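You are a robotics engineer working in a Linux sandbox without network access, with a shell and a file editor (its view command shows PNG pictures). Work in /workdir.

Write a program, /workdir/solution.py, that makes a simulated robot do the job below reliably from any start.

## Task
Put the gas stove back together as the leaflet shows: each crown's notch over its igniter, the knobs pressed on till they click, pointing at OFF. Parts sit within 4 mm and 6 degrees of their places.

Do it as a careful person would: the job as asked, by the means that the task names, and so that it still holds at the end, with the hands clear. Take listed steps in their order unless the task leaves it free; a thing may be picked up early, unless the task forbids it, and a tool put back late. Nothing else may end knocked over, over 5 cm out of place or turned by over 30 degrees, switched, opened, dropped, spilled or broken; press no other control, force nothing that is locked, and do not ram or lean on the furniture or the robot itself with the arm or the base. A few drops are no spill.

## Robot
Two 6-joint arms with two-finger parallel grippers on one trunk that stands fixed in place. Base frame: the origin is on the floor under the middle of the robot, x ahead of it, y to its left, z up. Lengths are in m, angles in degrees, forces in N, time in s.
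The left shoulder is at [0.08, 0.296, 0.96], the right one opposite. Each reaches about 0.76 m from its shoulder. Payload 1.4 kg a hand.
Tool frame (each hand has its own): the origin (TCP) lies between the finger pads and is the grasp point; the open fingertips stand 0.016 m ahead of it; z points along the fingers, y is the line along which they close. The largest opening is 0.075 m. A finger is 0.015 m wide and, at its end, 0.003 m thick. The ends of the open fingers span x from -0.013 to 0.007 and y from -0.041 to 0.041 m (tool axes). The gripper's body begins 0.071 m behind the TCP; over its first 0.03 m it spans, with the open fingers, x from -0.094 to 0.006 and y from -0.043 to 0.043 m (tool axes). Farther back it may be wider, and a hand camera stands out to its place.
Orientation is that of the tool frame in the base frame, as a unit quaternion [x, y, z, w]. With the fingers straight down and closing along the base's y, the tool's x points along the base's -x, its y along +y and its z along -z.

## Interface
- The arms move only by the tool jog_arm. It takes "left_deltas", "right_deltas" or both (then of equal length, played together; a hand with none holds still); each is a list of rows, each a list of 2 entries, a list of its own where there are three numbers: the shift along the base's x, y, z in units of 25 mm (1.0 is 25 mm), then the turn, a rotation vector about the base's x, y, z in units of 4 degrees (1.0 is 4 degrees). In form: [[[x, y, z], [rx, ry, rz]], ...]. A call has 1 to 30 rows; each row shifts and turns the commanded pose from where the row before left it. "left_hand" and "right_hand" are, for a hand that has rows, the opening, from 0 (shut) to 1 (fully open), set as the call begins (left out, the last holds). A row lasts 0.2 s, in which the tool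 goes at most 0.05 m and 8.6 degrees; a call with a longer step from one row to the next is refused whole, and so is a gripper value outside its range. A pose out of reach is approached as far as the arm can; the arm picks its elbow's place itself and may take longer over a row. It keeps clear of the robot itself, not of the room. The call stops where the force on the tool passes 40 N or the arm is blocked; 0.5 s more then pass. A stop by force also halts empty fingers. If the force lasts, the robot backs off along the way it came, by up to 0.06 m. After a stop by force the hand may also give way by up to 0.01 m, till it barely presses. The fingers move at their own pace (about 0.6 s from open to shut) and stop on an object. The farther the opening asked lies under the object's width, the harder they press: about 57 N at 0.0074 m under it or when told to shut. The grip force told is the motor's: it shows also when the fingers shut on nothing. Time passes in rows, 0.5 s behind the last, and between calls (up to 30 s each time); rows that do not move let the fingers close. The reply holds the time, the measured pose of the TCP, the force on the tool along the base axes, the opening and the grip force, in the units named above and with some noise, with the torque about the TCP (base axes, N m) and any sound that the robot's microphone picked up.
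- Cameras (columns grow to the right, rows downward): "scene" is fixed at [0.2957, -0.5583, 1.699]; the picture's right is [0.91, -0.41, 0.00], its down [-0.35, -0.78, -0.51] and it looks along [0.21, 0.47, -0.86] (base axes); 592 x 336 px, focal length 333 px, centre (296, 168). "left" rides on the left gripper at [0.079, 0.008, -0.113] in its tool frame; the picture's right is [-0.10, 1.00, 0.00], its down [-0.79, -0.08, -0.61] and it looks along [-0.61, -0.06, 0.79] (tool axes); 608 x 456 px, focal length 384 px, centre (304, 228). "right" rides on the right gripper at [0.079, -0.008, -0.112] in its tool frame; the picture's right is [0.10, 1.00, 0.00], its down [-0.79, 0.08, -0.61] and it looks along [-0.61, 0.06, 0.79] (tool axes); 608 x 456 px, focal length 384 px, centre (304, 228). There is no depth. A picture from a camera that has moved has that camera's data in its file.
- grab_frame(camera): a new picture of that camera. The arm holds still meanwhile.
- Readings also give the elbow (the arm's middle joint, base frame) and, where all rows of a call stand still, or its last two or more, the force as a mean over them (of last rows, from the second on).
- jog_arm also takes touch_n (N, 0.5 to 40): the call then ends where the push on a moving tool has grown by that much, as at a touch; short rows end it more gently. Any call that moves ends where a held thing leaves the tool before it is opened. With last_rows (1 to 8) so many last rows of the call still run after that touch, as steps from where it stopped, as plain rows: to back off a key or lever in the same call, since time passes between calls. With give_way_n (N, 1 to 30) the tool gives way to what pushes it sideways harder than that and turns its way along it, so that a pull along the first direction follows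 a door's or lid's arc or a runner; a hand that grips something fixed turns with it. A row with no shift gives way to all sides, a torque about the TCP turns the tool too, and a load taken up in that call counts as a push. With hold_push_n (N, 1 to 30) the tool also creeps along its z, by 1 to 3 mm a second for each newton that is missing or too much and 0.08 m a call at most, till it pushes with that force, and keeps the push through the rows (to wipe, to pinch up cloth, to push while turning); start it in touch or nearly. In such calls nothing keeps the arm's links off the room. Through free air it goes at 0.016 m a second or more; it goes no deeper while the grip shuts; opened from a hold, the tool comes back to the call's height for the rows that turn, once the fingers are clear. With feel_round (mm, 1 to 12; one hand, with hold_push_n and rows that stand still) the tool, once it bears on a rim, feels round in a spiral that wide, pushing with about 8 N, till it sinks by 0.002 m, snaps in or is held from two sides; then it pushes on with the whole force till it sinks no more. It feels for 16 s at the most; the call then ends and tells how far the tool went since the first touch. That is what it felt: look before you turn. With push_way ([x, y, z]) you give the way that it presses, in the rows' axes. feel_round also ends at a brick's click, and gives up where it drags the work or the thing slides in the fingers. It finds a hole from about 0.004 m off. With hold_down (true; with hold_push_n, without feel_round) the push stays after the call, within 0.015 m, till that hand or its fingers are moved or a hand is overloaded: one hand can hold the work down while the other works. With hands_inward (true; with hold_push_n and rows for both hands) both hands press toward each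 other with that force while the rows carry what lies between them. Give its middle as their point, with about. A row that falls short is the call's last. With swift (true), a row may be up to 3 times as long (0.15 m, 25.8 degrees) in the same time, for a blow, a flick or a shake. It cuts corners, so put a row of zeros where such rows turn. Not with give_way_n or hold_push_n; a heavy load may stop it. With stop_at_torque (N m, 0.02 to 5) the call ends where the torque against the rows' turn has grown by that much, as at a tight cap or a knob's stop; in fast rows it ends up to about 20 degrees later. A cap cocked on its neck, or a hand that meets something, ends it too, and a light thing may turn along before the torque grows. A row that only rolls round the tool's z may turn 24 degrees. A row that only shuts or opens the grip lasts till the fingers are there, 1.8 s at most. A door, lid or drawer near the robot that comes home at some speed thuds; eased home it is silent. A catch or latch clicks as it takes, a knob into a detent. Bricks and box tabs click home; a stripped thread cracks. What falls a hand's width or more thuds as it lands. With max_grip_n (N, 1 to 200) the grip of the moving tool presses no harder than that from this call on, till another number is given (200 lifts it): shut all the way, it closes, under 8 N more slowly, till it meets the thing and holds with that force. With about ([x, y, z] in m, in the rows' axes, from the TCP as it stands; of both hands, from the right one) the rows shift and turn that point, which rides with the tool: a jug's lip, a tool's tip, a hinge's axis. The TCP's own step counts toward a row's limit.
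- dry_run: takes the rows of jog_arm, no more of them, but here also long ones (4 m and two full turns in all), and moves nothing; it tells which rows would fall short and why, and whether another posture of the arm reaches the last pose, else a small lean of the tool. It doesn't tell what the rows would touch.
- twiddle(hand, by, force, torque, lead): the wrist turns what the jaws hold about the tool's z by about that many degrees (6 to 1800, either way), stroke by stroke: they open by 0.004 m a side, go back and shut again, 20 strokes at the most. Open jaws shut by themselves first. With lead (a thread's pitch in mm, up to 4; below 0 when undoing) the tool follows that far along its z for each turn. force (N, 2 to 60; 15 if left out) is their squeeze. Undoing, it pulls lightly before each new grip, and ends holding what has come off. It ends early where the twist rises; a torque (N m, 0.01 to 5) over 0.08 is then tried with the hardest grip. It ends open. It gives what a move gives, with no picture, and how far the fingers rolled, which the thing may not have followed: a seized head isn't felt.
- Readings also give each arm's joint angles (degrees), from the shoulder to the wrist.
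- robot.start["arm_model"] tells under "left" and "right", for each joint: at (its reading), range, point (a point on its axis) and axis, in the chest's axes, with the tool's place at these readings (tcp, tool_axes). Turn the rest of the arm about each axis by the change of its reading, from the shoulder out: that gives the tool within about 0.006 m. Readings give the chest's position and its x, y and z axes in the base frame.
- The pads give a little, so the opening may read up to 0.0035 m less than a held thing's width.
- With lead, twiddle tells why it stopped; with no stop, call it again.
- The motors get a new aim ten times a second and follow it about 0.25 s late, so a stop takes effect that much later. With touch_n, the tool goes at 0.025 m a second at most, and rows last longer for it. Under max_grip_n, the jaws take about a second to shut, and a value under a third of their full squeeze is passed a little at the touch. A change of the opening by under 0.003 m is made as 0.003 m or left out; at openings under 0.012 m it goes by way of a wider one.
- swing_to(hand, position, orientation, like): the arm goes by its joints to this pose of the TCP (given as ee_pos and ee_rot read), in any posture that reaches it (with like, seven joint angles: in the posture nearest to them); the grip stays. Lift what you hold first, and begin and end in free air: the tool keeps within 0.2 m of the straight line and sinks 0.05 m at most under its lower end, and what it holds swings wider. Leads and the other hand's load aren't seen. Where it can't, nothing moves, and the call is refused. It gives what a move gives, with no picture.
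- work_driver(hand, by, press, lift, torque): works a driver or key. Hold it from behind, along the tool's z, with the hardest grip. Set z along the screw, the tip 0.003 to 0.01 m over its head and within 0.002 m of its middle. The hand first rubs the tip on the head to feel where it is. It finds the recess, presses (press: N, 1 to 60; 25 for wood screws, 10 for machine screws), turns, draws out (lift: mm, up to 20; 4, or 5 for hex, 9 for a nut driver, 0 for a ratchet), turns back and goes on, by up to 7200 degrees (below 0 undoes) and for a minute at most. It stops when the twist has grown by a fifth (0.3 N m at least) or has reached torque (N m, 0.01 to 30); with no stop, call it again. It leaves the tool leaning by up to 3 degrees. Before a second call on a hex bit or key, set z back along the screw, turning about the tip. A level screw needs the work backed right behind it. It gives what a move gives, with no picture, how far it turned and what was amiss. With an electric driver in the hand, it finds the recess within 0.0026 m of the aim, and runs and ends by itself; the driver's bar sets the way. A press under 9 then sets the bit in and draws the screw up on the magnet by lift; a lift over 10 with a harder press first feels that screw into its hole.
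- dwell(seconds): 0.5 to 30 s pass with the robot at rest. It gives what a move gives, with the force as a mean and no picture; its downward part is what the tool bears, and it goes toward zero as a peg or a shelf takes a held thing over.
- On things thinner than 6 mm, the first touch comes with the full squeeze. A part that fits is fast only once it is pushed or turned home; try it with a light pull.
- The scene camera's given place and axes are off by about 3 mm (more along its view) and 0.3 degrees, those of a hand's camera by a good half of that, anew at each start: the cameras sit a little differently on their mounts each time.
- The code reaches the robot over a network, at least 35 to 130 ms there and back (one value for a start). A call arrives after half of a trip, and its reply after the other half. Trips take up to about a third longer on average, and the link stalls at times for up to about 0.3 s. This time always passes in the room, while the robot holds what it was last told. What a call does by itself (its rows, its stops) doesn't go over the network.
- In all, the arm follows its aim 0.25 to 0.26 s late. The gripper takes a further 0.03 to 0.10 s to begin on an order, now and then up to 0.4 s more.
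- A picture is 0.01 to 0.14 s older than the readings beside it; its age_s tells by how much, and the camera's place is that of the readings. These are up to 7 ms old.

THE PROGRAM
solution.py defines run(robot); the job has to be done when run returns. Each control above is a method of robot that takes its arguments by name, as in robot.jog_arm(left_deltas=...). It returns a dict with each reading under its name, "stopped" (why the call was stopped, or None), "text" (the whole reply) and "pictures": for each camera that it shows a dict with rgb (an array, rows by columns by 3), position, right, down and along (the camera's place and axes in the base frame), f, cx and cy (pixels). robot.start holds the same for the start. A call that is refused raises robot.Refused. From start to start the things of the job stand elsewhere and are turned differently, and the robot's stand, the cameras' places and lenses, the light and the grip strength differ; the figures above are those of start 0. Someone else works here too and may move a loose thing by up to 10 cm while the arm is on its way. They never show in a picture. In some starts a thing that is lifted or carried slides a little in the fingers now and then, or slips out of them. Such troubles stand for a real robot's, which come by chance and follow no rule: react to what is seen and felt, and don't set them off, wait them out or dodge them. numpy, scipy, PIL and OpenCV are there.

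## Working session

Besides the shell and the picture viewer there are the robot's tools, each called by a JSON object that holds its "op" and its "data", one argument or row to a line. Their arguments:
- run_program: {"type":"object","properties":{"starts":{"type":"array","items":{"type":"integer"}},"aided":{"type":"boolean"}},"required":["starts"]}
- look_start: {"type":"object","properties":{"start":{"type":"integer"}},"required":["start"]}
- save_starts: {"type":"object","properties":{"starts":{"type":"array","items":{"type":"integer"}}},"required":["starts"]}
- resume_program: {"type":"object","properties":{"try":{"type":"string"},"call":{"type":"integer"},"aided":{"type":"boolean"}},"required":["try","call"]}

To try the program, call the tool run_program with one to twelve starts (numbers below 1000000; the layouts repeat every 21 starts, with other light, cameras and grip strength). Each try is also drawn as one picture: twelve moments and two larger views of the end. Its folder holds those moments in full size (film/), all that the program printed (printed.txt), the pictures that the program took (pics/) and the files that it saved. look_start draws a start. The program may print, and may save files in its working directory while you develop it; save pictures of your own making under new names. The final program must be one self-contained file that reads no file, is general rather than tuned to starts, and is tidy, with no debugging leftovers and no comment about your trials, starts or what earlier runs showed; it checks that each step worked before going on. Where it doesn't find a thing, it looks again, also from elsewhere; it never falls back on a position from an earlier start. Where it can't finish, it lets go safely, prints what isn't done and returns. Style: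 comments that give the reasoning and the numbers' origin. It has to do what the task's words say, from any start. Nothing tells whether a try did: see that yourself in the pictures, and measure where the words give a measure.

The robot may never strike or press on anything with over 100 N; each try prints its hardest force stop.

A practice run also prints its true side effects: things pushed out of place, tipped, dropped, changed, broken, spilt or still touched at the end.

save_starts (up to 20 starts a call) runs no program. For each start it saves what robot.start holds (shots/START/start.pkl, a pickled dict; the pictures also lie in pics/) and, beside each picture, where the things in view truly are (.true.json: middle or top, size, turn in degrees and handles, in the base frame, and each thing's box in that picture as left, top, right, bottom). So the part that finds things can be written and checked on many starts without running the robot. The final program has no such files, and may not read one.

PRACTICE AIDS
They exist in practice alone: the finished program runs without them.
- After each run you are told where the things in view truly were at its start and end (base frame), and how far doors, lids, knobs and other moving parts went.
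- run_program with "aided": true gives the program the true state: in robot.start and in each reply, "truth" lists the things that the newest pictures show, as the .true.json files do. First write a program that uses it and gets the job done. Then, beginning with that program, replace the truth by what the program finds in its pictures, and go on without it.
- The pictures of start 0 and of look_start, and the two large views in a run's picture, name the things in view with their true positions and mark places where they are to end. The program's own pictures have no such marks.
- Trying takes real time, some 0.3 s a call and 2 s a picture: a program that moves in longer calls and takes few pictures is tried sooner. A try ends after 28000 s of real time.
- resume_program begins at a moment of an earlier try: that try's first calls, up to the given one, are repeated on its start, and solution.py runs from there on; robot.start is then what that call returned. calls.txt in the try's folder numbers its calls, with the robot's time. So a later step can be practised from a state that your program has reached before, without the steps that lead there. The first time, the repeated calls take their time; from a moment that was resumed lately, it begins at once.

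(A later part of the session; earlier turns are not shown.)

```bash
cd /workdir; cat src/d_arm.py src/e_world.py
```

```text
# ---------------------------------------------------------------- arms

# Link lengths and the forearm's crank (degrees), read off robot.start["arm_model"].
HIP, UPPER_ARM, FOREARM, WRIST, CRANK = 0.02, 0.264, 0.2523, 0.074, 13.8
WRIST_TO_TCP = shift(0.0445, 0, 0.1663)
OPEN, PADS_GIVE = 75 * MM, 4 * MM
# Swivel, shoulder, elbow, pitch, side, roll: a few degrees inside what the robot will do.
LOWEST = np.array([-120, -88, 34, -83, -85, -117])
HIGHEST = np.array([120, 118, 172, 83, 85, 117])
STIFFNESS = np.array([70, 70, 70, 8.7, 8.7, 8.7])  # N m per radian, from force against command
PLAY = 7 * MM  # how far friction alone lets a command run ahead of the hand
FRICTION = 1.5  # the same as a force, in newtons


def hand_pose(position, heading, lean):
    """Fingers down, closing square to the heading, then leaning toward the heading."""
    return shift(*position) @ turn(Z, heading) @ turn(Y, 180 - np.asarray(lean))


class Arm:
    # The gap between read and true pose: an offset for each joint (degrees), a share of its
    # travel, sag of shoulder and elbow, and a twist of the tool. These are their spreads.
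    ERROR_SPREAD = np.r_[0.7, 0.7, 0.7, 3, 3, 3, [0.01] * 6, 1.5, 1.5, spread(2.5, 0.3)]

    def __init__(self, robot, name):
        self.robot, self.name = robot, name
        self.side = 1 if name == "left" else -1
        start = robot.start
        self.base = np.array(start["chest position"]) + [*start["arm_model"][name]["point"][0][:2], 0]
        self.clicks, self.load = 0, None
        self.held = self.source = None  # the load's pose in the hand; the hand's pose when it took it
        self.note(start)
        self.given_mount = self.mount = inv(self.reading) @ camera_pose(start["pictures"][name])
        self.errors = np.zeros(len(self.ERROR_SPREAD))
        self.mount_share = 0.6

    def note(self, reply):
        self.reply = reply
        self.reading = pose(Rotation.from_quat(reply[self.name + "_ee_rot"]), reply[self.name + "_ee_pos"])
        self.gap, self.force = reply[self.name + "_finger_gap"], np.array(reply[self.name + "_force"])
        self.clicks += any(word in str(reply.get("heard")) for word in ("snap", "click"))

    def forward(self, q):
        q = np.moveaxis(q, -1, 0)
        return (shift(*self.base) @ turn(Z, q[0]) @ shift(HIP) @ turn(Y, q[1]) @ shift(z=UPPER_ARM)
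                @ turn(Y, q[2] - CRANK) @ shift(z=FOREARM) @ turn(Y, q[3] + CRANK) @ shift(z=WRIST)
                @ turn(X, q[4]) @ turn(Z, q[5]) @ WRIST_TO_TCP)

    def joints(self, T):
        """Joint angles for a pose, elbow up; out of reach gives a straight elbow."""
        wrist = (T @ inv(WRIST_TO_TCP))[..., :3, 3] - self.base
        swivel = np.degrees(np.arctan2(wrist[..., Y], wrist[..., X]))
        R = turn(Z, -swivel) @ T
        pitch = np.arctan2(R[..., 0, 2], -R[..., 2, 2])
        out = np.hypot(wrist[..., X], wrist[..., Y]) - HIP - WRIST * np.sin(pitch)
        up = wrist[..., Z] + WRIST * np.cos(pitch)
        cosine = (out ** 2 + up ** 2 - UPPER_ARM ** 2 - FOREARM ** 2) / (2 * UPPER_ARM * FOREARM)
        bend = np.arccos(np.clip(cosine, -1, 1))
        lift = np.arctan2(FOREARM * np.sin(bend), UPPER_ARM + FOREARM * np.cos(bend))
        shoulder = np.degrees(np.arctan2(out, up) - lift)
        elbow = np.degrees(bend) + CRANK
        return np.stack([swivel, shoulder, elbow, 180 - np.degrees(pitch) - shoulder - elbow,
                         np.degrees(np.arcsin(np.clip(-R[..., 1, 2], -1, 1))),
                         np.degrees(np.arctan2(R[..., 1, 0], R[..., 1, 1]))], -1)

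    def true(self, reading, errors=None):
        """Where the hand truly is when it reads so."""
        e = self.errors if errors is None else errors
        q = self.joints(reading)
        fixed = q + e[:6] + e[6:12] * (q - [0, 45, 85, 20, 0, 0])
        lever = FOREARM * np.sin(np.radians(q[..., 1] + q[..., 2] - CRANK))
        fixed[..., 1] += e[12] * (lever + UPPER_ARM * np.sin(np.radians(q[..., 1])) - 0.4)
        fixed[..., 2] += e[13] * (lever - 0.2)
        return self.forward(fixed) @ inv(self.forward(q)) @ reading @ from_twist(e[14:])

    def reading_for(self, T):
        """What must be read for the hand to be truly at T."""
        reading = T
        for _ in range(4):
            reading = reading @ inv(self.true(reading)) @ T
        return reading

    @property
    def pose(self):
        return self.true(self.reading)

    def spare(self, reading):
        """Degrees to the nearest joint limit; below 0 it is out of reach."""
        q = self.joints(reading)
        return np.minimum(q - LOWEST, HIGHEST - q).min(-1)

    def slack(self, T):
        """The same for the true pose T."""
        return self.spare(self.reading_for(T))

    def azimuth(self, point):
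        return np.degrees(np.arctan2(point[Y] - self.base[Y], point[X] - self.base[X]))

    def raised(self, T, height):
        """The pose T lifted to that height, and drawn in toward the shoulder as far as that takes."""
        inward = unit(self.base[:2] - T[:2, 3]) * np.arange(0, 0.2, 0.005)[:, None]
        tried = shift(*inward.T, max(0, height - T[Z, 3])) @ T
        return tried[np.minimum(self.slack(tried), min(2, self.slack(T))).argmax()]

    def leg(self, here, there, straight, bow=0, pace=1.0):
        """Readings from one true pose to another, easing in and out.

        They go along a line, or by the joints and bowed that far toward the shoulder.
        """
        here, there = self.reading_for(here), self.reading_for(there)
        step = to_twist(inv(here) @ there)
        first, last = self.joints(here), self.joints(there)

        def path(count):
            shares = (1 - np.cos(np.linspace(0, np.pi, count + 1))) / 2
            if straight:
                return np.array([here @ from_twist(share * step) for share in shares])
            poses = self.forward(first + shares[:, None] * (last - first))
            poses[:, :2, 3] += bow * np.sin(np.pi * shares)[:, None] * unit(self.base[:2] - poses[:, :2, 3])
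            return self.levelled(poses, shares) if self.load else poses

        # A row may go 50 mm and 8.6 degrees; pace 1 stays a fifth under that.
        fine = path(20)
        rates = to_twist(inv(fine[:-1]) @ fine[1:])
        need = 20 * max(norm(rates[:, :3], axis=1).max() / 0.04, np.degrees(norm(rates[:, 3:], axis=1).max()) / 7)
        return path(int(np.ceil(need / pace)) + 1)

    def levelled(self, poses, shares):
        """The same way without the tilt of up to 35 degrees, from which a part could land upside down."""
        up, level_poses = poses[:, Z, :3], poses.copy()
        axes = np.cross(unit(up[0] + shares[:, None] * (up[-1] - up[0])), up)
        level_poses[:, :3, :3] = poses[:, :3, :3] @ Rotation.from_rotvec(axes).as_matrix()
        return level_poses if self.spare(level_poses).min() >= min(1, self.spare(poses).min()) else poses

    def glide(self, here, there):
        """Readings from one to another close by, in rows of at most 12 mm or 3 degrees."""
        step = to_twist(inv(here) @ there)
        return [here @ from_twist(share * step) for share in np.linspace(0, 1, 3 + int(norm(step / spread(12, 3))))]

    def play(self, path, opening=None, rest=1, **options):
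        """Shifts and turns the command as from each of these readings to the next."""
        path = np.array(path)
        if self.load and self.reply["stopped"] and len(path) > 1:
            # A stop takes back the command's lead, without which a loaded hand sags by up to 60 mm.
            behind = inv(self.winding((0, 0, self.load.kind.weight + FRICTION))) @ path[0]
            path = np.vstack([self.glide(behind, path[0]), path[1:]])
        rows = np.zeros((len(path) - 1 + rest, 2, 3))
        if len(path) > 1:
            turns = Rotation.from_matrix(path[1:, :3, :3] @ path[:-1, :3, :3].transpose(0, 2, 1))
            rows[:len(turns), 0] = np.diff(path[:, :3, 3], axis=0) / 0.025
            rows[:len(turns), 1] = turns.as_rotvec(degrees=True) / 4
        if opening is not None:
            options[self.name + "_hand"] = float(np.clip(opening / OPEN, 0, 1))
        for first in range(0, len(rows), 30):
            self.note(self.robot.jog_arm(**{self.name + "_deltas": rows[first:first + 30].tolist()}, **options))
            if self.load:
                self.load.T = self.pose @ self.held
                if self.gap < self.load.kind.width - PADS_GIVE:
                    self.load = None
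                    raise Upset("slipped out")
            if self.reply["stopped"] or any("out of reach" in key for key in self.reply):
                return False
        return True

    def go(self, T, straight=True, pace=1.0, **options):
        return self.play(self.leg(self.pose, T, straight, pace=pace), **options)

    def set_fingers(self, opening):
        return self.play([self.reading], opening, rest=4)

    def winding(self, force):
        """The change of command that makes the soft joints exert that much more force (base axes).

        A command that merely lay lower would also push outward, by three quarters as much.
        """
        q = self.joints(self.reading)
        levers = (self.forward(q + np.degrees(1e-4) * np.eye(6)) - self.forward(q))[:, :3, 3] / 1e-4
        return self.forward(q + np.degrees(levers @ force / STIFFNESS)) @ inv(self.forward(q))

    def exert(self, force, rest=0):
        return self.play(self.glide(self.reading, self.winding(force) @ self.reading), rest=rest)

    def rise(self, height):
        return self.go(shift(z=height) @ self.pose, pace=0.3)

    def lower(self, T, force=1.0):
        """Comes down on the true pose T, or on what is in the way; returns how far above T it ends.

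        The steps shrink, as friction would swallow one that goes back up, and each corrects
        sideways. Where the hand stays behind, it pushes with up to that force, then eases off.
        """
        aim = command = self.reading
        lead = polishes = 0
        for _ in range(40):
            here = self.pose
            above = here[Z, 3] - T[Z, 3]
            miss = to_twist(inv(here) @ shift(z=above) @ T)
            # The hand gives some 5 mm for a newton.
            push = max(0, lead - PLAY) / ((self.winding((0, 0, 1)) @ here)[Z, 3] - here[Z, 3])
            aim = shift(z=self.reading[Z, 3] - aim[Z, 3]) @ aim
            if push > force:
                break
            if above > 0.7 * MM:
                step = np.clip(max(0.4 * above, 0.3 * lead), 1.2 * MM, 12 * MM)
            elif norm(miss[:3]) > 0.7 * MM and polishes < 4 and not push:
                step, polishes = 0, polishes + 1
            else:
                break
            if not push:
                aim = aim @ from_twist(0.7 * miss)  # the whole miss would swing to and fro
            previous, command = command, self.winding((0, 0, -push)) @ shift(z=-min(lead, PLAY) - step) @ aim
            if not self.play(self.glide(previous, command), rest=2):
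                return self.pose[Z, 3] - T[Z, 3]
            lead += step - (here[Z, 3] - self.pose[Z, 3])
        if push:
            self.play(self.glide(command, aim), rest=2)
        return self.pose[Z, 3] - T[Z, 3]

    def press(self, newtons):
        """Pushes straight down by the robot's own force control, and stays so."""
        return self.play([self.reading], rest=20, hold_push_n=newtons, push_way=[0, 0, -1])

    def relax(self):
        """Takes back a push, so that the hand stays put when it opens; by stages, so as never to pull."""
        self.press(1)
        for _ in range(3):
            self.exert(0.6 * self.force, rest=3)

    def look(self):
        return View(self.robot.grab_frame(camera=self.name)["pictures"][self.name], self)

    def check_mount(self, view):
        """Corrects the camera's place on the hand by where the open fingers show in its picture."""
        view.unmask(fingers_too=True)
        fit = Fit(view, Fingers(view.gap), inv(self.given_mount), spread(1.7, 0.2), (16, 10, 6, 3, 2))
        if fit.share > self.mount_share:
            self.mount, self.mount_share = inv(fit.T), fit.share
        view.unmask()


# ---------------------------------------------------------------- the stove as a calibration target

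class Sighting:
    """The stove's pose in a hand's camera, and how much it says about the hand's pose."""

    def __init__(self, view, fit):
        self.arm, self.reading, self.T = view.arm, view.reading, fit.T
        carry = adjoint(self.arm.mount @ fit.T)
        # Beyond the picture's own doubt, the arm's model leaves about 0.6 mm and 0.15 degrees.
        doubt = carry @ inv(fit.info + np.diag(spread(50, 10) ** -2)) @ carry.T + np.diag(spread(0.6, 0.15) ** 2)
        self.whiten = inv(np.linalg.cholesky(doubt))


def calibrate(arms, sightings, stove):
    """Fits the arms' errors and the level stove's pose to all sightings; returns that pose."""
    count = len(Arm.ERROR_SPREAD)
    groups = []
    for k, arm in enumerate(arms):
        own = [s for s in sightings if s.arm is arm]
        if own:
            groups.append((arm, slice(4 + k * count, 4 + (k + 1) * count), np.array([s.reading for s in own]),
                           inv(arm.mount @ np.array([s.T for s in own])), np.array([s.whiten for s in own])))

    def residuals(x):
        terms = [x[4:]]
        for arm, part, readings, hands, whiten in groups:
            miss = to_twist(inv(arm.true(readings, x[part] * Arm.ERROR_SPREAD)) @ level(*x[:4]) @ hands)
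            miss = (whiten @ miss[..., None])[..., 0]
            # A sighting that is far out counts the less for it.
            terms.append((miss / (1 + (miss ** 2).sum(1, keepdims=True) / 25) ** 0.25).ravel())
        return np.concatenate(terms)

    guess = np.concatenate([stove[:3, 3], [yaw_of(stove)]] + [arm.errors / Arm.ERROR_SPREAD for arm in arms])
    x = least_squares(residuals, guess, x_scale="jac", ftol=1e-4, max_nfev=15).x
    for arm, part, *_ in groups:
        arm.errors = x[part] * Arm.ERROR_SPREAD
    return level(*x[:4])


def search_stove(view, yaws):
    """Tries the stove at many places in front of the robot; returns the best fit or None."""
    slider, back = Slider(view, 60), inv(view.camera)
    tried = [slider.best(STOVE, back @ level(x, y, z, yaw), (-3, 3))
             for x in (0.5, 0.57, 0.64, 0.71) for y in (-0.2, -0.07, 0.06, 0.19) for z in (0.77, 0.82) for yaw in yaws]
    tried.sort(key=lambda entry: -entry[0])
    fits = [Fit(view, STOVE, T, spread(40, 8), (16, 12, 8, 5, 3, 2)) for _, T in tried[:12]]
    best = max(fits, key=lambda fit: fit.share ** 2 * fit.seen)
    return best if best.share > 0.6 and best.seen > 150 else None
```

```bash
cd /workdir; cat src/f_plan.py
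```

```text
# ---------------------------------------------------------------- planning

LEANS = np.array([0, 10, 20, 25, 30, 35, 40, 45, 50, 55, 60])  # far places are reached only with leaning fingers
HOVER = 25 * MM  # over a grip; the fingertips then pass 10 mm over any part
WRISTWARD = -15 * MM  # along the tool's z, where the fingertips end and the rest of the hand begins
REGRIP = 6  # what setting a part down on the way counts for, against the terms of effort()
LAST_RESORT = 25  # the same for a grip that is askew, and turns the part into line as it shuts

# approach is the hand's pose on the part before the fingers shut, grip the one after it.
Move = namedtuple("Move", "cost arm opening approach grip target final")


class Part:
    """A part and its pose; merit says how well it was seen, clarity how well its mark was."""

    def __init__(self, kind, T, merit=1.0, clarity=np.inf):
        self.kind, self.T, self.merit, self.clarity = kind, T, merit, clarity

    @property
    def turn_known(self):
        return self.kind not in CROWNS + [KNOB] or self.clarity > 0.4

    def apart(self, other):
        return norm(self.T[:2, 3] - other.T[:2, 3])


def hand_points(arm, gap):
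    """Points all over the underside of a hand (tool axes): fingers, body, wrist, camera and its bar."""
    def along(outline):
        return np.vstack([np.linspace(a, b, 2 + int(norm(b - a) / (8 * MM)))[1:]
                          for a, b in zip(outline, np.roll(outline, 1, 0))])

    finger = along(FINGER + [0, gap / 2, 0])
    body = along(np.array([(7, 45, -70), (7, -45, -70), (-94, -45, -70), (-94, 45, -70)]) * MM)[::2]
    wrist = apply(inv(WRIST_TO_TCP), ring(0, 0, 40 * MM, 0, 8, 0)[:, :3])
    camera = apply(arm.mount, [np.array([x, y, z]) * MM for x in (-18, -6, 6, 18)
                               for y, z in ((-18, 3), (-18, -11), (-18, -25), (0, 3))])
    bar = np.linspace((0, 0, -0.11), arm.mount[:3, 3], 6)
    return np.vstack([finger, finger * [1, -1, 1], body, wrist, camera, bar])


def part_points(kind):
    """Points on the underside of a part."""
    if kind is SUPPORT:
        return np.vstack([line((*a, 0), (*b, 0), 12, 0, -0.08)
                          for a, b in rectangle(*[-kind.outer, kind.outer] * 2)])[:, :3]
    return np.vstack([ring(*s[:4], 16, 0)[:, :3] for s in kind.bodies if len(s) == 5])


class Room:
    """How high things stand, cell by cell: the trunk, the stove, the leaflet behind it, the parts."""
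    CELL, ORIGIN, SHAPE = 2 * MM, np.array([0, -0.9]), (900, 550)
    MARGINS = np.array([2, 4, 8, 14]) * MM
    TRUNK, LEAFLET = solids((-200, 130, -340, 340, 0, 1000)), solids((-230, 230, 130, 350, 0, 300))

    def __init__(self, stove, parts):
        # Fingertips go near the table on purpose, so it counts as 10 mm lower than it is.
        self.table = stove[Z, 3] - STOVE.height
        height = np.full(self.SHAPE, self.table - 10 * MM, np.float32)
        things = [(self.TRUNK, np.eye(4)),
                  (STOVE.body + STOVE.cups + STOVE.igniters + STOVE.spindles + self.LEAFLET, stove)]
        hulls = [apply(T, corners(s)) for bodies, T in things + [(p.kind.bodies, p.T) for p in parts] for s in bodies]
        for hull in sorted(hulls, key=lambda hull: hull[:, Z].max()):
            cv2.fillConvexPoly(height, cv2.convexHull(self.cells(hull)), float(hull[:, Z].max()))
        widths = 2 * (self.MARGINS / self.CELL).round().astype(int) + 1
        self.layers = [cv2.dilate(height, cv2.getStructuringElement(cv2.MORPH_ELLIPSE, (w, w))) for w in widths]

    def cells(self, points):
        cells = ((points[..., :2] - self.ORIGIN) / self.CELL).round()
        return np.clip(cells, 0, np.array(self.SHAPE[::-1]) - 1).astype(np.int32)

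    def clearance(self, poses, points):
        """How far the points, riding with each pose, stay from everything; 14 mm at the most."""
        placed = points @ np.swapaxes(poses[..., :3, :3], -1, -2) + poses[..., None, :3, 3]
        cells = self.cells(placed)
        return np.max([np.minimum(margin, (placed[..., Z] - layer[cells[..., 1], cells[..., 0]]).min(-1))
                       for margin, layer in zip(self.MARGINS, self.layers)], 0)


def route(arm, room, there, points, pace):
    """The lowest way up, across and down to a pose that keeps the points clear of the room."""
    here, tried = arm.pose, []
    wanted = min(room.clearance(np.array([here, there]), points).min(), 12 * MM)
    # It ends going down by 12 mm or more, which takes up the joints' friction for the steps after it.
    heights = min(here[Z, 3], there[Z, 3]) + np.arange(12, 250, 15) * MM
    # A load goes round things rather than high over them, as it may slip.
    for height, bow in product(heights, (0, 40 * MM, 80 * MM) if arm.load else (0,)):
        up, over = arm.raised(here, height), arm.raised(there, height)
        legs = [(here, up, True), (up, over, False, bow), (over, there, True)]
        paths = [arm.leg(*leg, pace=0.15) for leg in legs]
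        if bow and arm.spare(paths[1]).min() < min(1, arm.spare(paths[1][[0, -1]]).min()):
            continue
        rising, across, falling = (room.clearance(arm.true(path), points).min() for path in paths)
        tried.append((min(rising - wanted, falling - wanted, across - 12 * MM), legs))
        if tried[-1][0] > -0.1 * MM:
            break
    legs = max(tried, key=lambda entry: round(entry[0], 4))[1]
    return np.vstack([arm.leg(*leg, pace=pace)[min(k, 1):] for k, leg in enumerate(legs)])


def vantage(arm, room, point, distance, aside=0, least_lean=-5):
    """The steepest free pose in reach that shows the point in the clear, 24 degrees off the fingers' line."""
    looking = hand_pose(point, arm.azimuth(point) + aside, np.arange(least_lean, 60, 5))
    for away in distance + np.array([0, 30, 60]) * MM:
        tried = looking @ shift(away * 0.407 - 0.079, 0, 0.1125 - away * 0.914)
        good = (arm.slack(tried) > 2) & (room.clearance(tried, hand_points(arm, OPEN)) > 10 * MM)
        if good.any():
            return tried[good.argmax()]
    return None


def opening_for(kind, askew=0):
    """9 mm of room on each side, also at the ends of the 40 mm of a bar that pass between the fingers."""
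    return min(OPEN, kind.width + 18 * MM + 40 * MM * np.sin(np.radians(abs(askew))))


def grips_of(kind, askew=0, tipped=np.eye(4)):
    """The hand's poses on a part, for every 10 degrees of heading and every lean.

    A leaning fingertip's lowest corner lies 6.5 mm beside the TCP and 16 mm ahead of it.
    """
    way, lean = np.meshgrid(np.arange(0, 360, 10), LEANS, indexing="ij")
    return (turn(Z, way) @ tipped @ shift(-kind.tip[0], 0, kind.tip[1]) @ turn(Z, askew) @ turn(Y, 180 - lean)
            @ shift(-6.5 * MM * np.minimum(1, lean / 25), 0, -16 * MM))


def effort(arm, room, hands, points):
    """How awkward these poses are: near joint limits or other things, leaning, or rolled far.

    With the elbow nearly straight, every small move throws the hand about by some millimetres.
    Swung in by more than 40 degrees, an arm is far from where it was calibrated.
    """
    slack = np.minimum(arm.slack(hands), arm.slack(shift(z=HOVER + 10 * MM) @ hands))
    clear = room.clearance(hands, points)
    over_table = hands[..., Z, :3] @ points.T + hands[..., Z, 3:] - room.table
    free = (clear > 3 * MM) & (over_table > np.where(points[:, Z] < WRISTWARD, 10 * MM, 2 * MM)).all(-1)
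    swivel, *_, roll = np.moveaxis(arm.joints(hands), -1, 0)
    cost = (18 / np.maximum(slack, 1) + 15 * MM / np.maximum(clear, MM) + LEANS / 25 + (roll / 90) ** 2
            + np.maximum(0, -arm.side * swivel - 40) / 4)
    return np.where((slack > 1) & free, cost, np.inf)


def plan(arms, room, part, goal, spots):
    """The best next move of a part toward its goal.

    Where no one grip serves both ends, the part is set down at one of the spots, turned as
    suits the next grip, which may be the other arm's. So is a part whose mark does not show
    as it lies, to be seen upright and in other light. The goal of an overturned part is to be
    tipped back over any of the spots.
    """
    kind = part.kind
    ways = np.array(kind.ways) // 10
    spots = [spot for spot in spots if room.clearance(spot, np.vstack(
        [ring(0, 0, share * kind.radius, 0, 40, 0)[:, :3] for share in (0.3, 0.7, 1)])) > 7 * MM]
    skews = (0, 15, -15, 30, -30, 45, -45) if kind in (SUPPORT, KNOB) else (0,)
    goals, tipped, step = (spots, kind.tipped, 1) if kind in OVERTURNED else ([goal], np.eye(4), kind.period // 10)
    ends = len(goals)

    def rate(T, grips, askew=0):
        points = [hand_points(arm, opening_for(kind, askew)) for arm in arms]
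        if T[Z, 3] > room.table + STOVE.height / 2:
            # Round a seat there is room for the fingertips, though less than elsewhere is asked for.
            points = [own[own[:, Z] < WRISTWARD] for own in points]
        extra = LAST_RESORT + abs(askew) / 5 if askew else 0
        return [effort(arm, room, T @ grips, own) + extra for arm, own in zip(arms, points)]

    here = np.array([rate(part.T, grips_of(kind, askew)[ways], askew) for askew in skews])
    there = np.array([rate(T, grips_of(kind, 0, tipped)) for T in goals] + [rate(T, grips_of(kind)) for T in spots])
    # Axes: place, the part's turn there, arm, way, lean.
    there = there[:, :, (np.arange(36)[:, None] + ways) % 36].transpose(0, 2, 1, 3, 4)
    there[:ends, ..., LEANS > 50] = np.inf  # the camera would see the stove edge on
    if kind in OVERTURNED and kind.on_side:
        there[:ends, :, :, 1:] = np.inf
    left_over = np.full(there.shape[:2] + (1, 1, 1), np.inf)
    left_over[:ends, ::step] = 0
    for _ in range(2):
        onward = (there + left_over).min((0, 1))
        left_over[ends:] = REGRIP + (there[ends:] + onward).min((2, 3, 4), keepdims=True)
    total = here.min(0) + there + left_over
    if not part.turn_known:
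        total[:ends] = np.inf
    place, turns, arm, way, lean = np.unravel_index(total.argmin(), total.shape)
    askew = skews[here[:, arm, way, lean].argmin()]
    approach, grip = (grips_of(kind, degrees)[ways[way], lean] for degrees in (askew, 0))
    target = (goals + spots)[place] @ turn(Z, 10 * turns)
    if place < ends:
        target = target @ turn(Z, 10 * ways[way]) @ tipped @ turn(Z, -10 * ways[way])
    return Move(total.min(), arms[arm], opening_for(kind, askew), approach, grip, target, place < ends)
```

```bash
cd /workdir; sed -n 1,260p src/g_job.py
```

```text
# ---------------------------------------------------------------- the job

class Job:
    # Views of the stove for calibration: a point on it (x toward the arm's own side, y), the
    # hand's heading beside the arm's, the least lean and the distance. They use every joint.
    CALIBRATION = [((0.05, -0.03), 0, 20, 0.33), ((0.1, -0.04), 45, 10, 0.27), ((0.1, -0.04), -45, 10, 0.27),
                   ((0, -0.02), 0, 42, 0.24), ((0.135, -0.05), 0, 15, 0.2), ((0.17, -0.07), 90, 0, 0.25)]
    # Points on the table whose pictures cover all that one arm can reach round the stove.
    SURVEY = [(0.07, -0.2), (0.27, -0.2), (0.46, -0.13), (0.34, -0.03), (0.37, 0.1)]
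    # Where the tries at a seat aim, outward from the shoulder and sideways. The seats have 1 to 2 mm
    # of play and the hand jitters by about 1 mm, so the same aim is worth a second try. It lies short,
    # as a part that lands on the brim slides outward under the push, and so falls in.
    NUDGES = np.array([(-1.2, 0), (-1.2, 0), (-2.4, 0), (-1.2, 1.2), (-1.2, -1.2), (0, 0), (-1.2, 0)]) * MM

    def __init__(self, robot):
        self.arms = [Arm(robot, "right"), Arm(robot, "left")]
        self.stove, self.loose, self.seated, self.spots = None, [], {}, []
        self.parked, self.missed = [], []

    @property
    def table(self):
        return self.stove[Z, 3] - STOVE.height

    def room(self, without=None):
        return Room(self.stove, [part for part in self.loose + list(self.seated.values()) if part is not without])

    def seat(self, kind, column):
        """Where a part belongs; a cap follows its crown, which has some play in the burner."""
        seat = self.stove @ shift(STOVE.columns[column], *kind.seat)
        if kind in CAPS:
            seat[:2, 3] = self.seated[CROWNS[column], column].T[:2, 3]
        return seat

    # ------------------------------------------------------------ moving

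    def steer(self, arm, T, opening=None):
        """Takes a hand, and the part it holds, to T by a free way; returns whether it got there."""
        points = hand_points(arm, max(arm.gap, opening or 0))
        if arm.load:
            points = np.vstack([points, apply(arm.held, part_points(arm.load.kind))])
        for _ in range(3):
            arm.play(route(arm, self.room(arm.load), T, points, 0.6 if arm.load else 1), opening)
            if arm.reply["stopped"]:
                arm.rise(30 * MM)
            elif norm(arm.pose[:3, 3] - T[:3, 3]) < 30 * MM:  # sag and friction leave up to 25 mm
                return True
        return False

    def park(self, arm):
        if arm not in self.parked:
            aside = hand_pose((0.26, 0.45 * arm.side, 0.98), 30 * arm.side, 0)
            if self.stove is None:
                arm.go(aside, straight=False)
            else:
                self.steer(arm, aside)
            self.parked.append(arm)

    def travel(self, arm, T, opening=None):
        """Like steer, but the other arm gets out of the way first."""
        other = self.arms[arm is self.arms[0]]
        self.park(other)
        self.parked = [other]
        return self.steer(arm, T, opening)

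    def hover(self, arm, T, opening=None):
        if not self.travel(arm, T, opening):
            raise Upset("is behind something that stops the arm")

    def look_at(self, point, distance, aside=0, least_lean=-5, arms=None):
        """A picture of the point by the arm that sees it best, or None if neither can get there."""
        room = self.room()
        poses = [(arm, vantage(arm, room, point, distance, -arm.side * aside, least_lean)) for arm in arms or self.arms]
        poses = [(arm, T) for arm, T in poses if T is not None]
        if not poses:
            return None
        arm, T = min(poses, key=lambda pair: norm(point - pair[0].base) + 0.1 * (pair[0] in self.parked))
        self.travel(arm, T, OPEN)
        return arm.look()

    # ------------------------------------------------------------ seeing

    def find_stove(self):
        """Finds the stove from above, then calibrates both arms on it."""
        for tries, (y, heading, lean) in enumerate([(-0.16, 12, 25), (0.16, -12, 25), (-0.2, 35, 20), (0.2, -35, 20)]):
            arm, other = self.arms[tries % 2], self.arms[1 - tries % 2]
            self.park(other)
            self.parked = [other]
            arm.go(hand_pose((0.4, y, 0.99), heading, lean), straight=False)
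            view = arm.look()
            arm.check_mount(view)
            # It faces the robot, give or take 15 degrees.
            fit = search_stove(view, (-104, -97, -90, -83, -76))
            if fit:
                break
        else:
            raise GiveUp("the stove was not found")
        sightings = [Sighting(view, fit)]
        self.stove = calibrate(self.arms, sightings, view.camera @ fit.T)
        for arm in (arm, other):
            for (x, y), aside, lean, distance in self.CALIBRATION:
                view = self.look_at(apply(self.stove, (-arm.side * x, y, 0)), distance, aside, lean, [arm])
                if view:
                    arm.check_mount(view)
                    fit = self.fit_stove_widely(view)
                    if fit.share > 0.6:
                        sightings.append(Sighting(view, fit))
                        self.stove = calibrate(self.arms, sightings, self.stove)
            if sum(s.arm is arm for s in sightings) < 2:
                raise GiveUp(f"the {arm.name} hand's camera does not show the stove")
            self.survey([arm])

    def fit_stove_widely(self, view):
        """The stove's fit where the hand may be up to 9 degrees off what it reads."""
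        T = inv(view.camera) @ self.stove
        fits = [Fit(view, STOVE, T, spread(4, 1), (10, 5, 3, 2)),
                Fit(view, STOVE, Slider(view, 60).best(STOVE, T, (-6, -3, 0, 3, 6))[1], spread(20, 5), (10, 5, 3, 2))]
        return max(fits, key=lambda fit: fit.share)

    def correction(self, view, load, last=np.eye(4)):
        """The motion from the calibrated stove to the one in this picture; the last one if it shows too little."""
        back, hand = inv(view.camera), view.arm.true(view.reading)
        view.cover_parts([*self.seated.values(), load])
        fits = [Fit(view, STOVE, back @ self.stove, spread(2, 0.5), reaches, back @ start, inv(hand) @ self.stove)
                for start in (self.stove, last @ self.stove) for reaches in ((8, 4, 2.5, 2), (18, 12, 8, 4, 2.5, 2))]
        view.unmask()
        fit = max(fits, key=lambda fit: fit.share)
        return view.camera @ fit.T @ inv(self.stove) if fit.share > 0.45 and fit.share * fit.seen > 10 else last

    def follow_stove(self):
        """Looks whether the stove has been moved; if so, what sits on it has gone along."""
        view = self.look_at(self.stove[:3, 3], 0.33)
        if view is None:
            return
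        view.cover_parts(self.seated.values())
        if Fit(view, STOVE, inv(view.camera) @ self.stove, spread(3, 1)).share < 0.45:
            view.unmask()
            fit = search_stove(view, yaw_of(self.stove) + np.arange(-21, 22, 7))
            if fit:
                old, self.stove = self.stove, upright(view.camera @ fit.T, self.stove[Z, 3])
                for part in self.seated.values():
                    part.T = self.stove @ inv(old) @ part.T

    def survey(self, arms, aside=0, wider=1.0, sought=None):
        for arm in arms:
            for x, y in self.SURVEY:
                point = apply(self.stove, (-arm.side * x * wider, y * wider, -STOVE.height))
                view = self.look_at(point, 0.35, aside, arms=[arm])
                if view:
                    self.notice(view, sought)

    def notice(self, view, sought=None):
        """Searches a picture for parts on the table, brings the list of loose parts up to date and returns those seen.

        For a kind that is sought in vain so far, even a poor or an overturned match is kept for a closer look.
        """
        back, found = inv(view.camera), []
        view.cover_solids(STOVE.body + Room.LEAFLET, back @ self.stove)
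        overhead = Overhead(view, self.table)
        for kind in KINDS:
            known = [upright(part.T, self.table) for part in self.loose if part.kind is kind]
            for T in overhead.candidates(kind) + known:
                fit = fit_standing(view, kind, T)
                # A part fits with about 0.8, or 0.6 for a far knob, whose clear mark makes up for it;
                # wood grain, shadows and other sizes stay under 0.65.
                if fit.share + 0.1 * min(fit.clarity, 1.2) > (0.52 if kind is sought else 0.69) and fit.in_view > 0.7:
                    merit = fit.share * fit.in_view - 0.5 * norm(fit.T[:3, 3])
                    found.append(Part(kind, upright(view.camera @ fit.T, self.table), merit, fit.clarity))
        for shape in overturned(sought):
            fits = [fit_fallen(view, shape, self.stove, [T], []) for T in overhead.candidates(sought)]
            found += [Part(sought, upright(view.camera @ fit.T, self.table), 0.01, 0)
                      for fit in fits if fit.share > 0.65 and fit.in_view > 0.7]
        for old in self.loose:
            T = back @ old.T
            pixels = view.project(apply(T, part_points(old.kind)))
            plain = T[Z, 3] > 0.1 and norm(T[:3, 3]) < 0.4 and view.clear(pixels).all()
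            if plain and not any(old.apart(new) < 15 * MM for new in found):
                old.merit = 0  # moved, or just in glare: it stays an obstacle until it shows up elsewhere
        view.unmask()
        kept = []
        for part in sorted(found + self.loose, key=lambda part: -part.merit - 0.1 * (part in found)):
            same = [other for other in kept if other.apart(part) < 0.6 * (other.kind.radius + part.kind.radius)]
            if not same:
                kept.append(part)
            elif same[0].kind is part.kind and same[0].clarity < min(part.clarity, 0.4):
                same[0].T, same[0].clarity = level(*same[0].T[:3, 3], yaw_of(part.T)), part.clarity
        self.loose = [part for k, part in enumerate(kept)
                      if part.merit or sum(other.kind is part.kind for other in kept[:k]) < self.wanting(part.kind)]
        return [part for part in self.loose
                if any(new.kind is part.kind and new.apart(part) < 15 * MM for new in found)]

    def wanting(self, kind):
        return (3 if kind in (SUPPORT, KNOB) else 1) - sum(part.kind is kind for part in self.seated.values())

    def inspect(self, part):
        """Looks at a part on the table from nearby, from several sides if need be; returns it as seen, or None."""
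        best = None
        for aside, distance in ((0, 0.22), (50, 0.22), (-50, 0.22), (0, 0.33)):
            view = self.look_at(part.T[:3, 3], distance, aside)
            seen = [new for new in self.notice(view) if new.kind is part.kind] if view else []
            if seen:
                part = best = min(seen, key=part.apart)
                if part.turn_known:
                    break
        return best

    def find_fallen(self, part):
        """Looks for a part under where it was last, be it aslant, overturned or on the stove; returns it or None.

        Seen face on, a tilt and its mirror image look alike, so two views have to agree.
        """
        kind, sightings = proper(part.kind), []
        places = [level(*part.T[:2, 3], z, yaw_of(part.T)) for z in (self.table, self.stove[Z, 3])]
        point = np.mean(places, 0)[:3, 3]
        part.kind, part.merit, part.clarity = kind, 0, 0
        for aside, farther in ((0, 0), (40, 0), (-40, 0), (20, 0.08), (-20, 0.08)):
            view = self.look_at(point, 0.19 + kind.radius + farther, aside)
            if view is None:
                continue
            # Others of its kind would be taken for it, and a black cap swallows a support's outline.
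            view.cover_parts(other for other in self.loose + list(self.seated.values())
                             if other is not part and other.merit and (other.kind is kind or kind in (SUPPORT, KNOB)))
            fit = fit_any_way_up(view, kind, self.stove, places + Overhead(view, self.table).candidates(kind),
                                 [part] + sightings)
            if fit.share < 0.55:
                continue
            T = view.camera @ fit.T
            sightings.append(Part(fit.kind, T, fit.share, fit.clarity))
            point = max(sightings, key=lambda s: s.merit).T[:3, 3]
            agreeing = [s for s in sightings if s.kind is fit.kind
                        and norm(s.T[:3, 3] - T[:3, 3]) < 8 * MM and tilt_of(inv(T) @ s.T) < 10]
            if len(agreeing) > 1:
                best = max(agreeing, key=lambda s: s.merit + min(s.clarity, 0.4))
                part.kind, part.T, part.merit, part.clarity = best.kind, best.T, best.merit / 2, best.clarity
                if tilt_of(T) < 7 and T[Z, 3] < self.table + 10 * MM:
                    part.T = upright(part.T, self.table)
                self.loose = [other for other in self.loose if other is not part] + [part]
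                return part
        return None

    def plan(self, part, goal):
        """Parts may be set down in front of the stove, just far enough for a support, or wherever one has stood."""
        ahead = STOVE.half_depth + SUPPORT.radius + 13 * MM
        row = [self.stove @ shift(x, -ahead) for x in np.arange(-0.35, 0.36, 0.05)]
        spots = [level(*T[:2, 3], self.table, yaw_of(self.stove)) for T in row + self.spots + [part.T]]
        return plan(self.arms, self.room(part), part, goal, spots)

    def choose(self, kind, goal):
        """The loose part of this kind that is easiest to bring to the goal, freshly seen."""
        for aside, wider in ((0, 1), (40, 1.15), (-40, 0.9), (None, None)):
            known = [part for part in self.loose if part.kind is kind]
            for old in sorted(known, key=lambda part: (not part.merit, self.plan(part, goal).cost)):
                part = self.inspect(old) or self.find_fallen(old)
                if part:
                    return part
            if aside is not None:
                self.survey(sorted(self.arms, key=lambda arm: arm in self.parked), aside, wider, kind)
        raise GiveUp(f"no {kind.name} was found")

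    def refit(self, view, part, sigma, guesses=(), axes=np.eye(4), least=0):
        """Updates a part's pose from a close picture, if it is about there or at one of the guesses.
```

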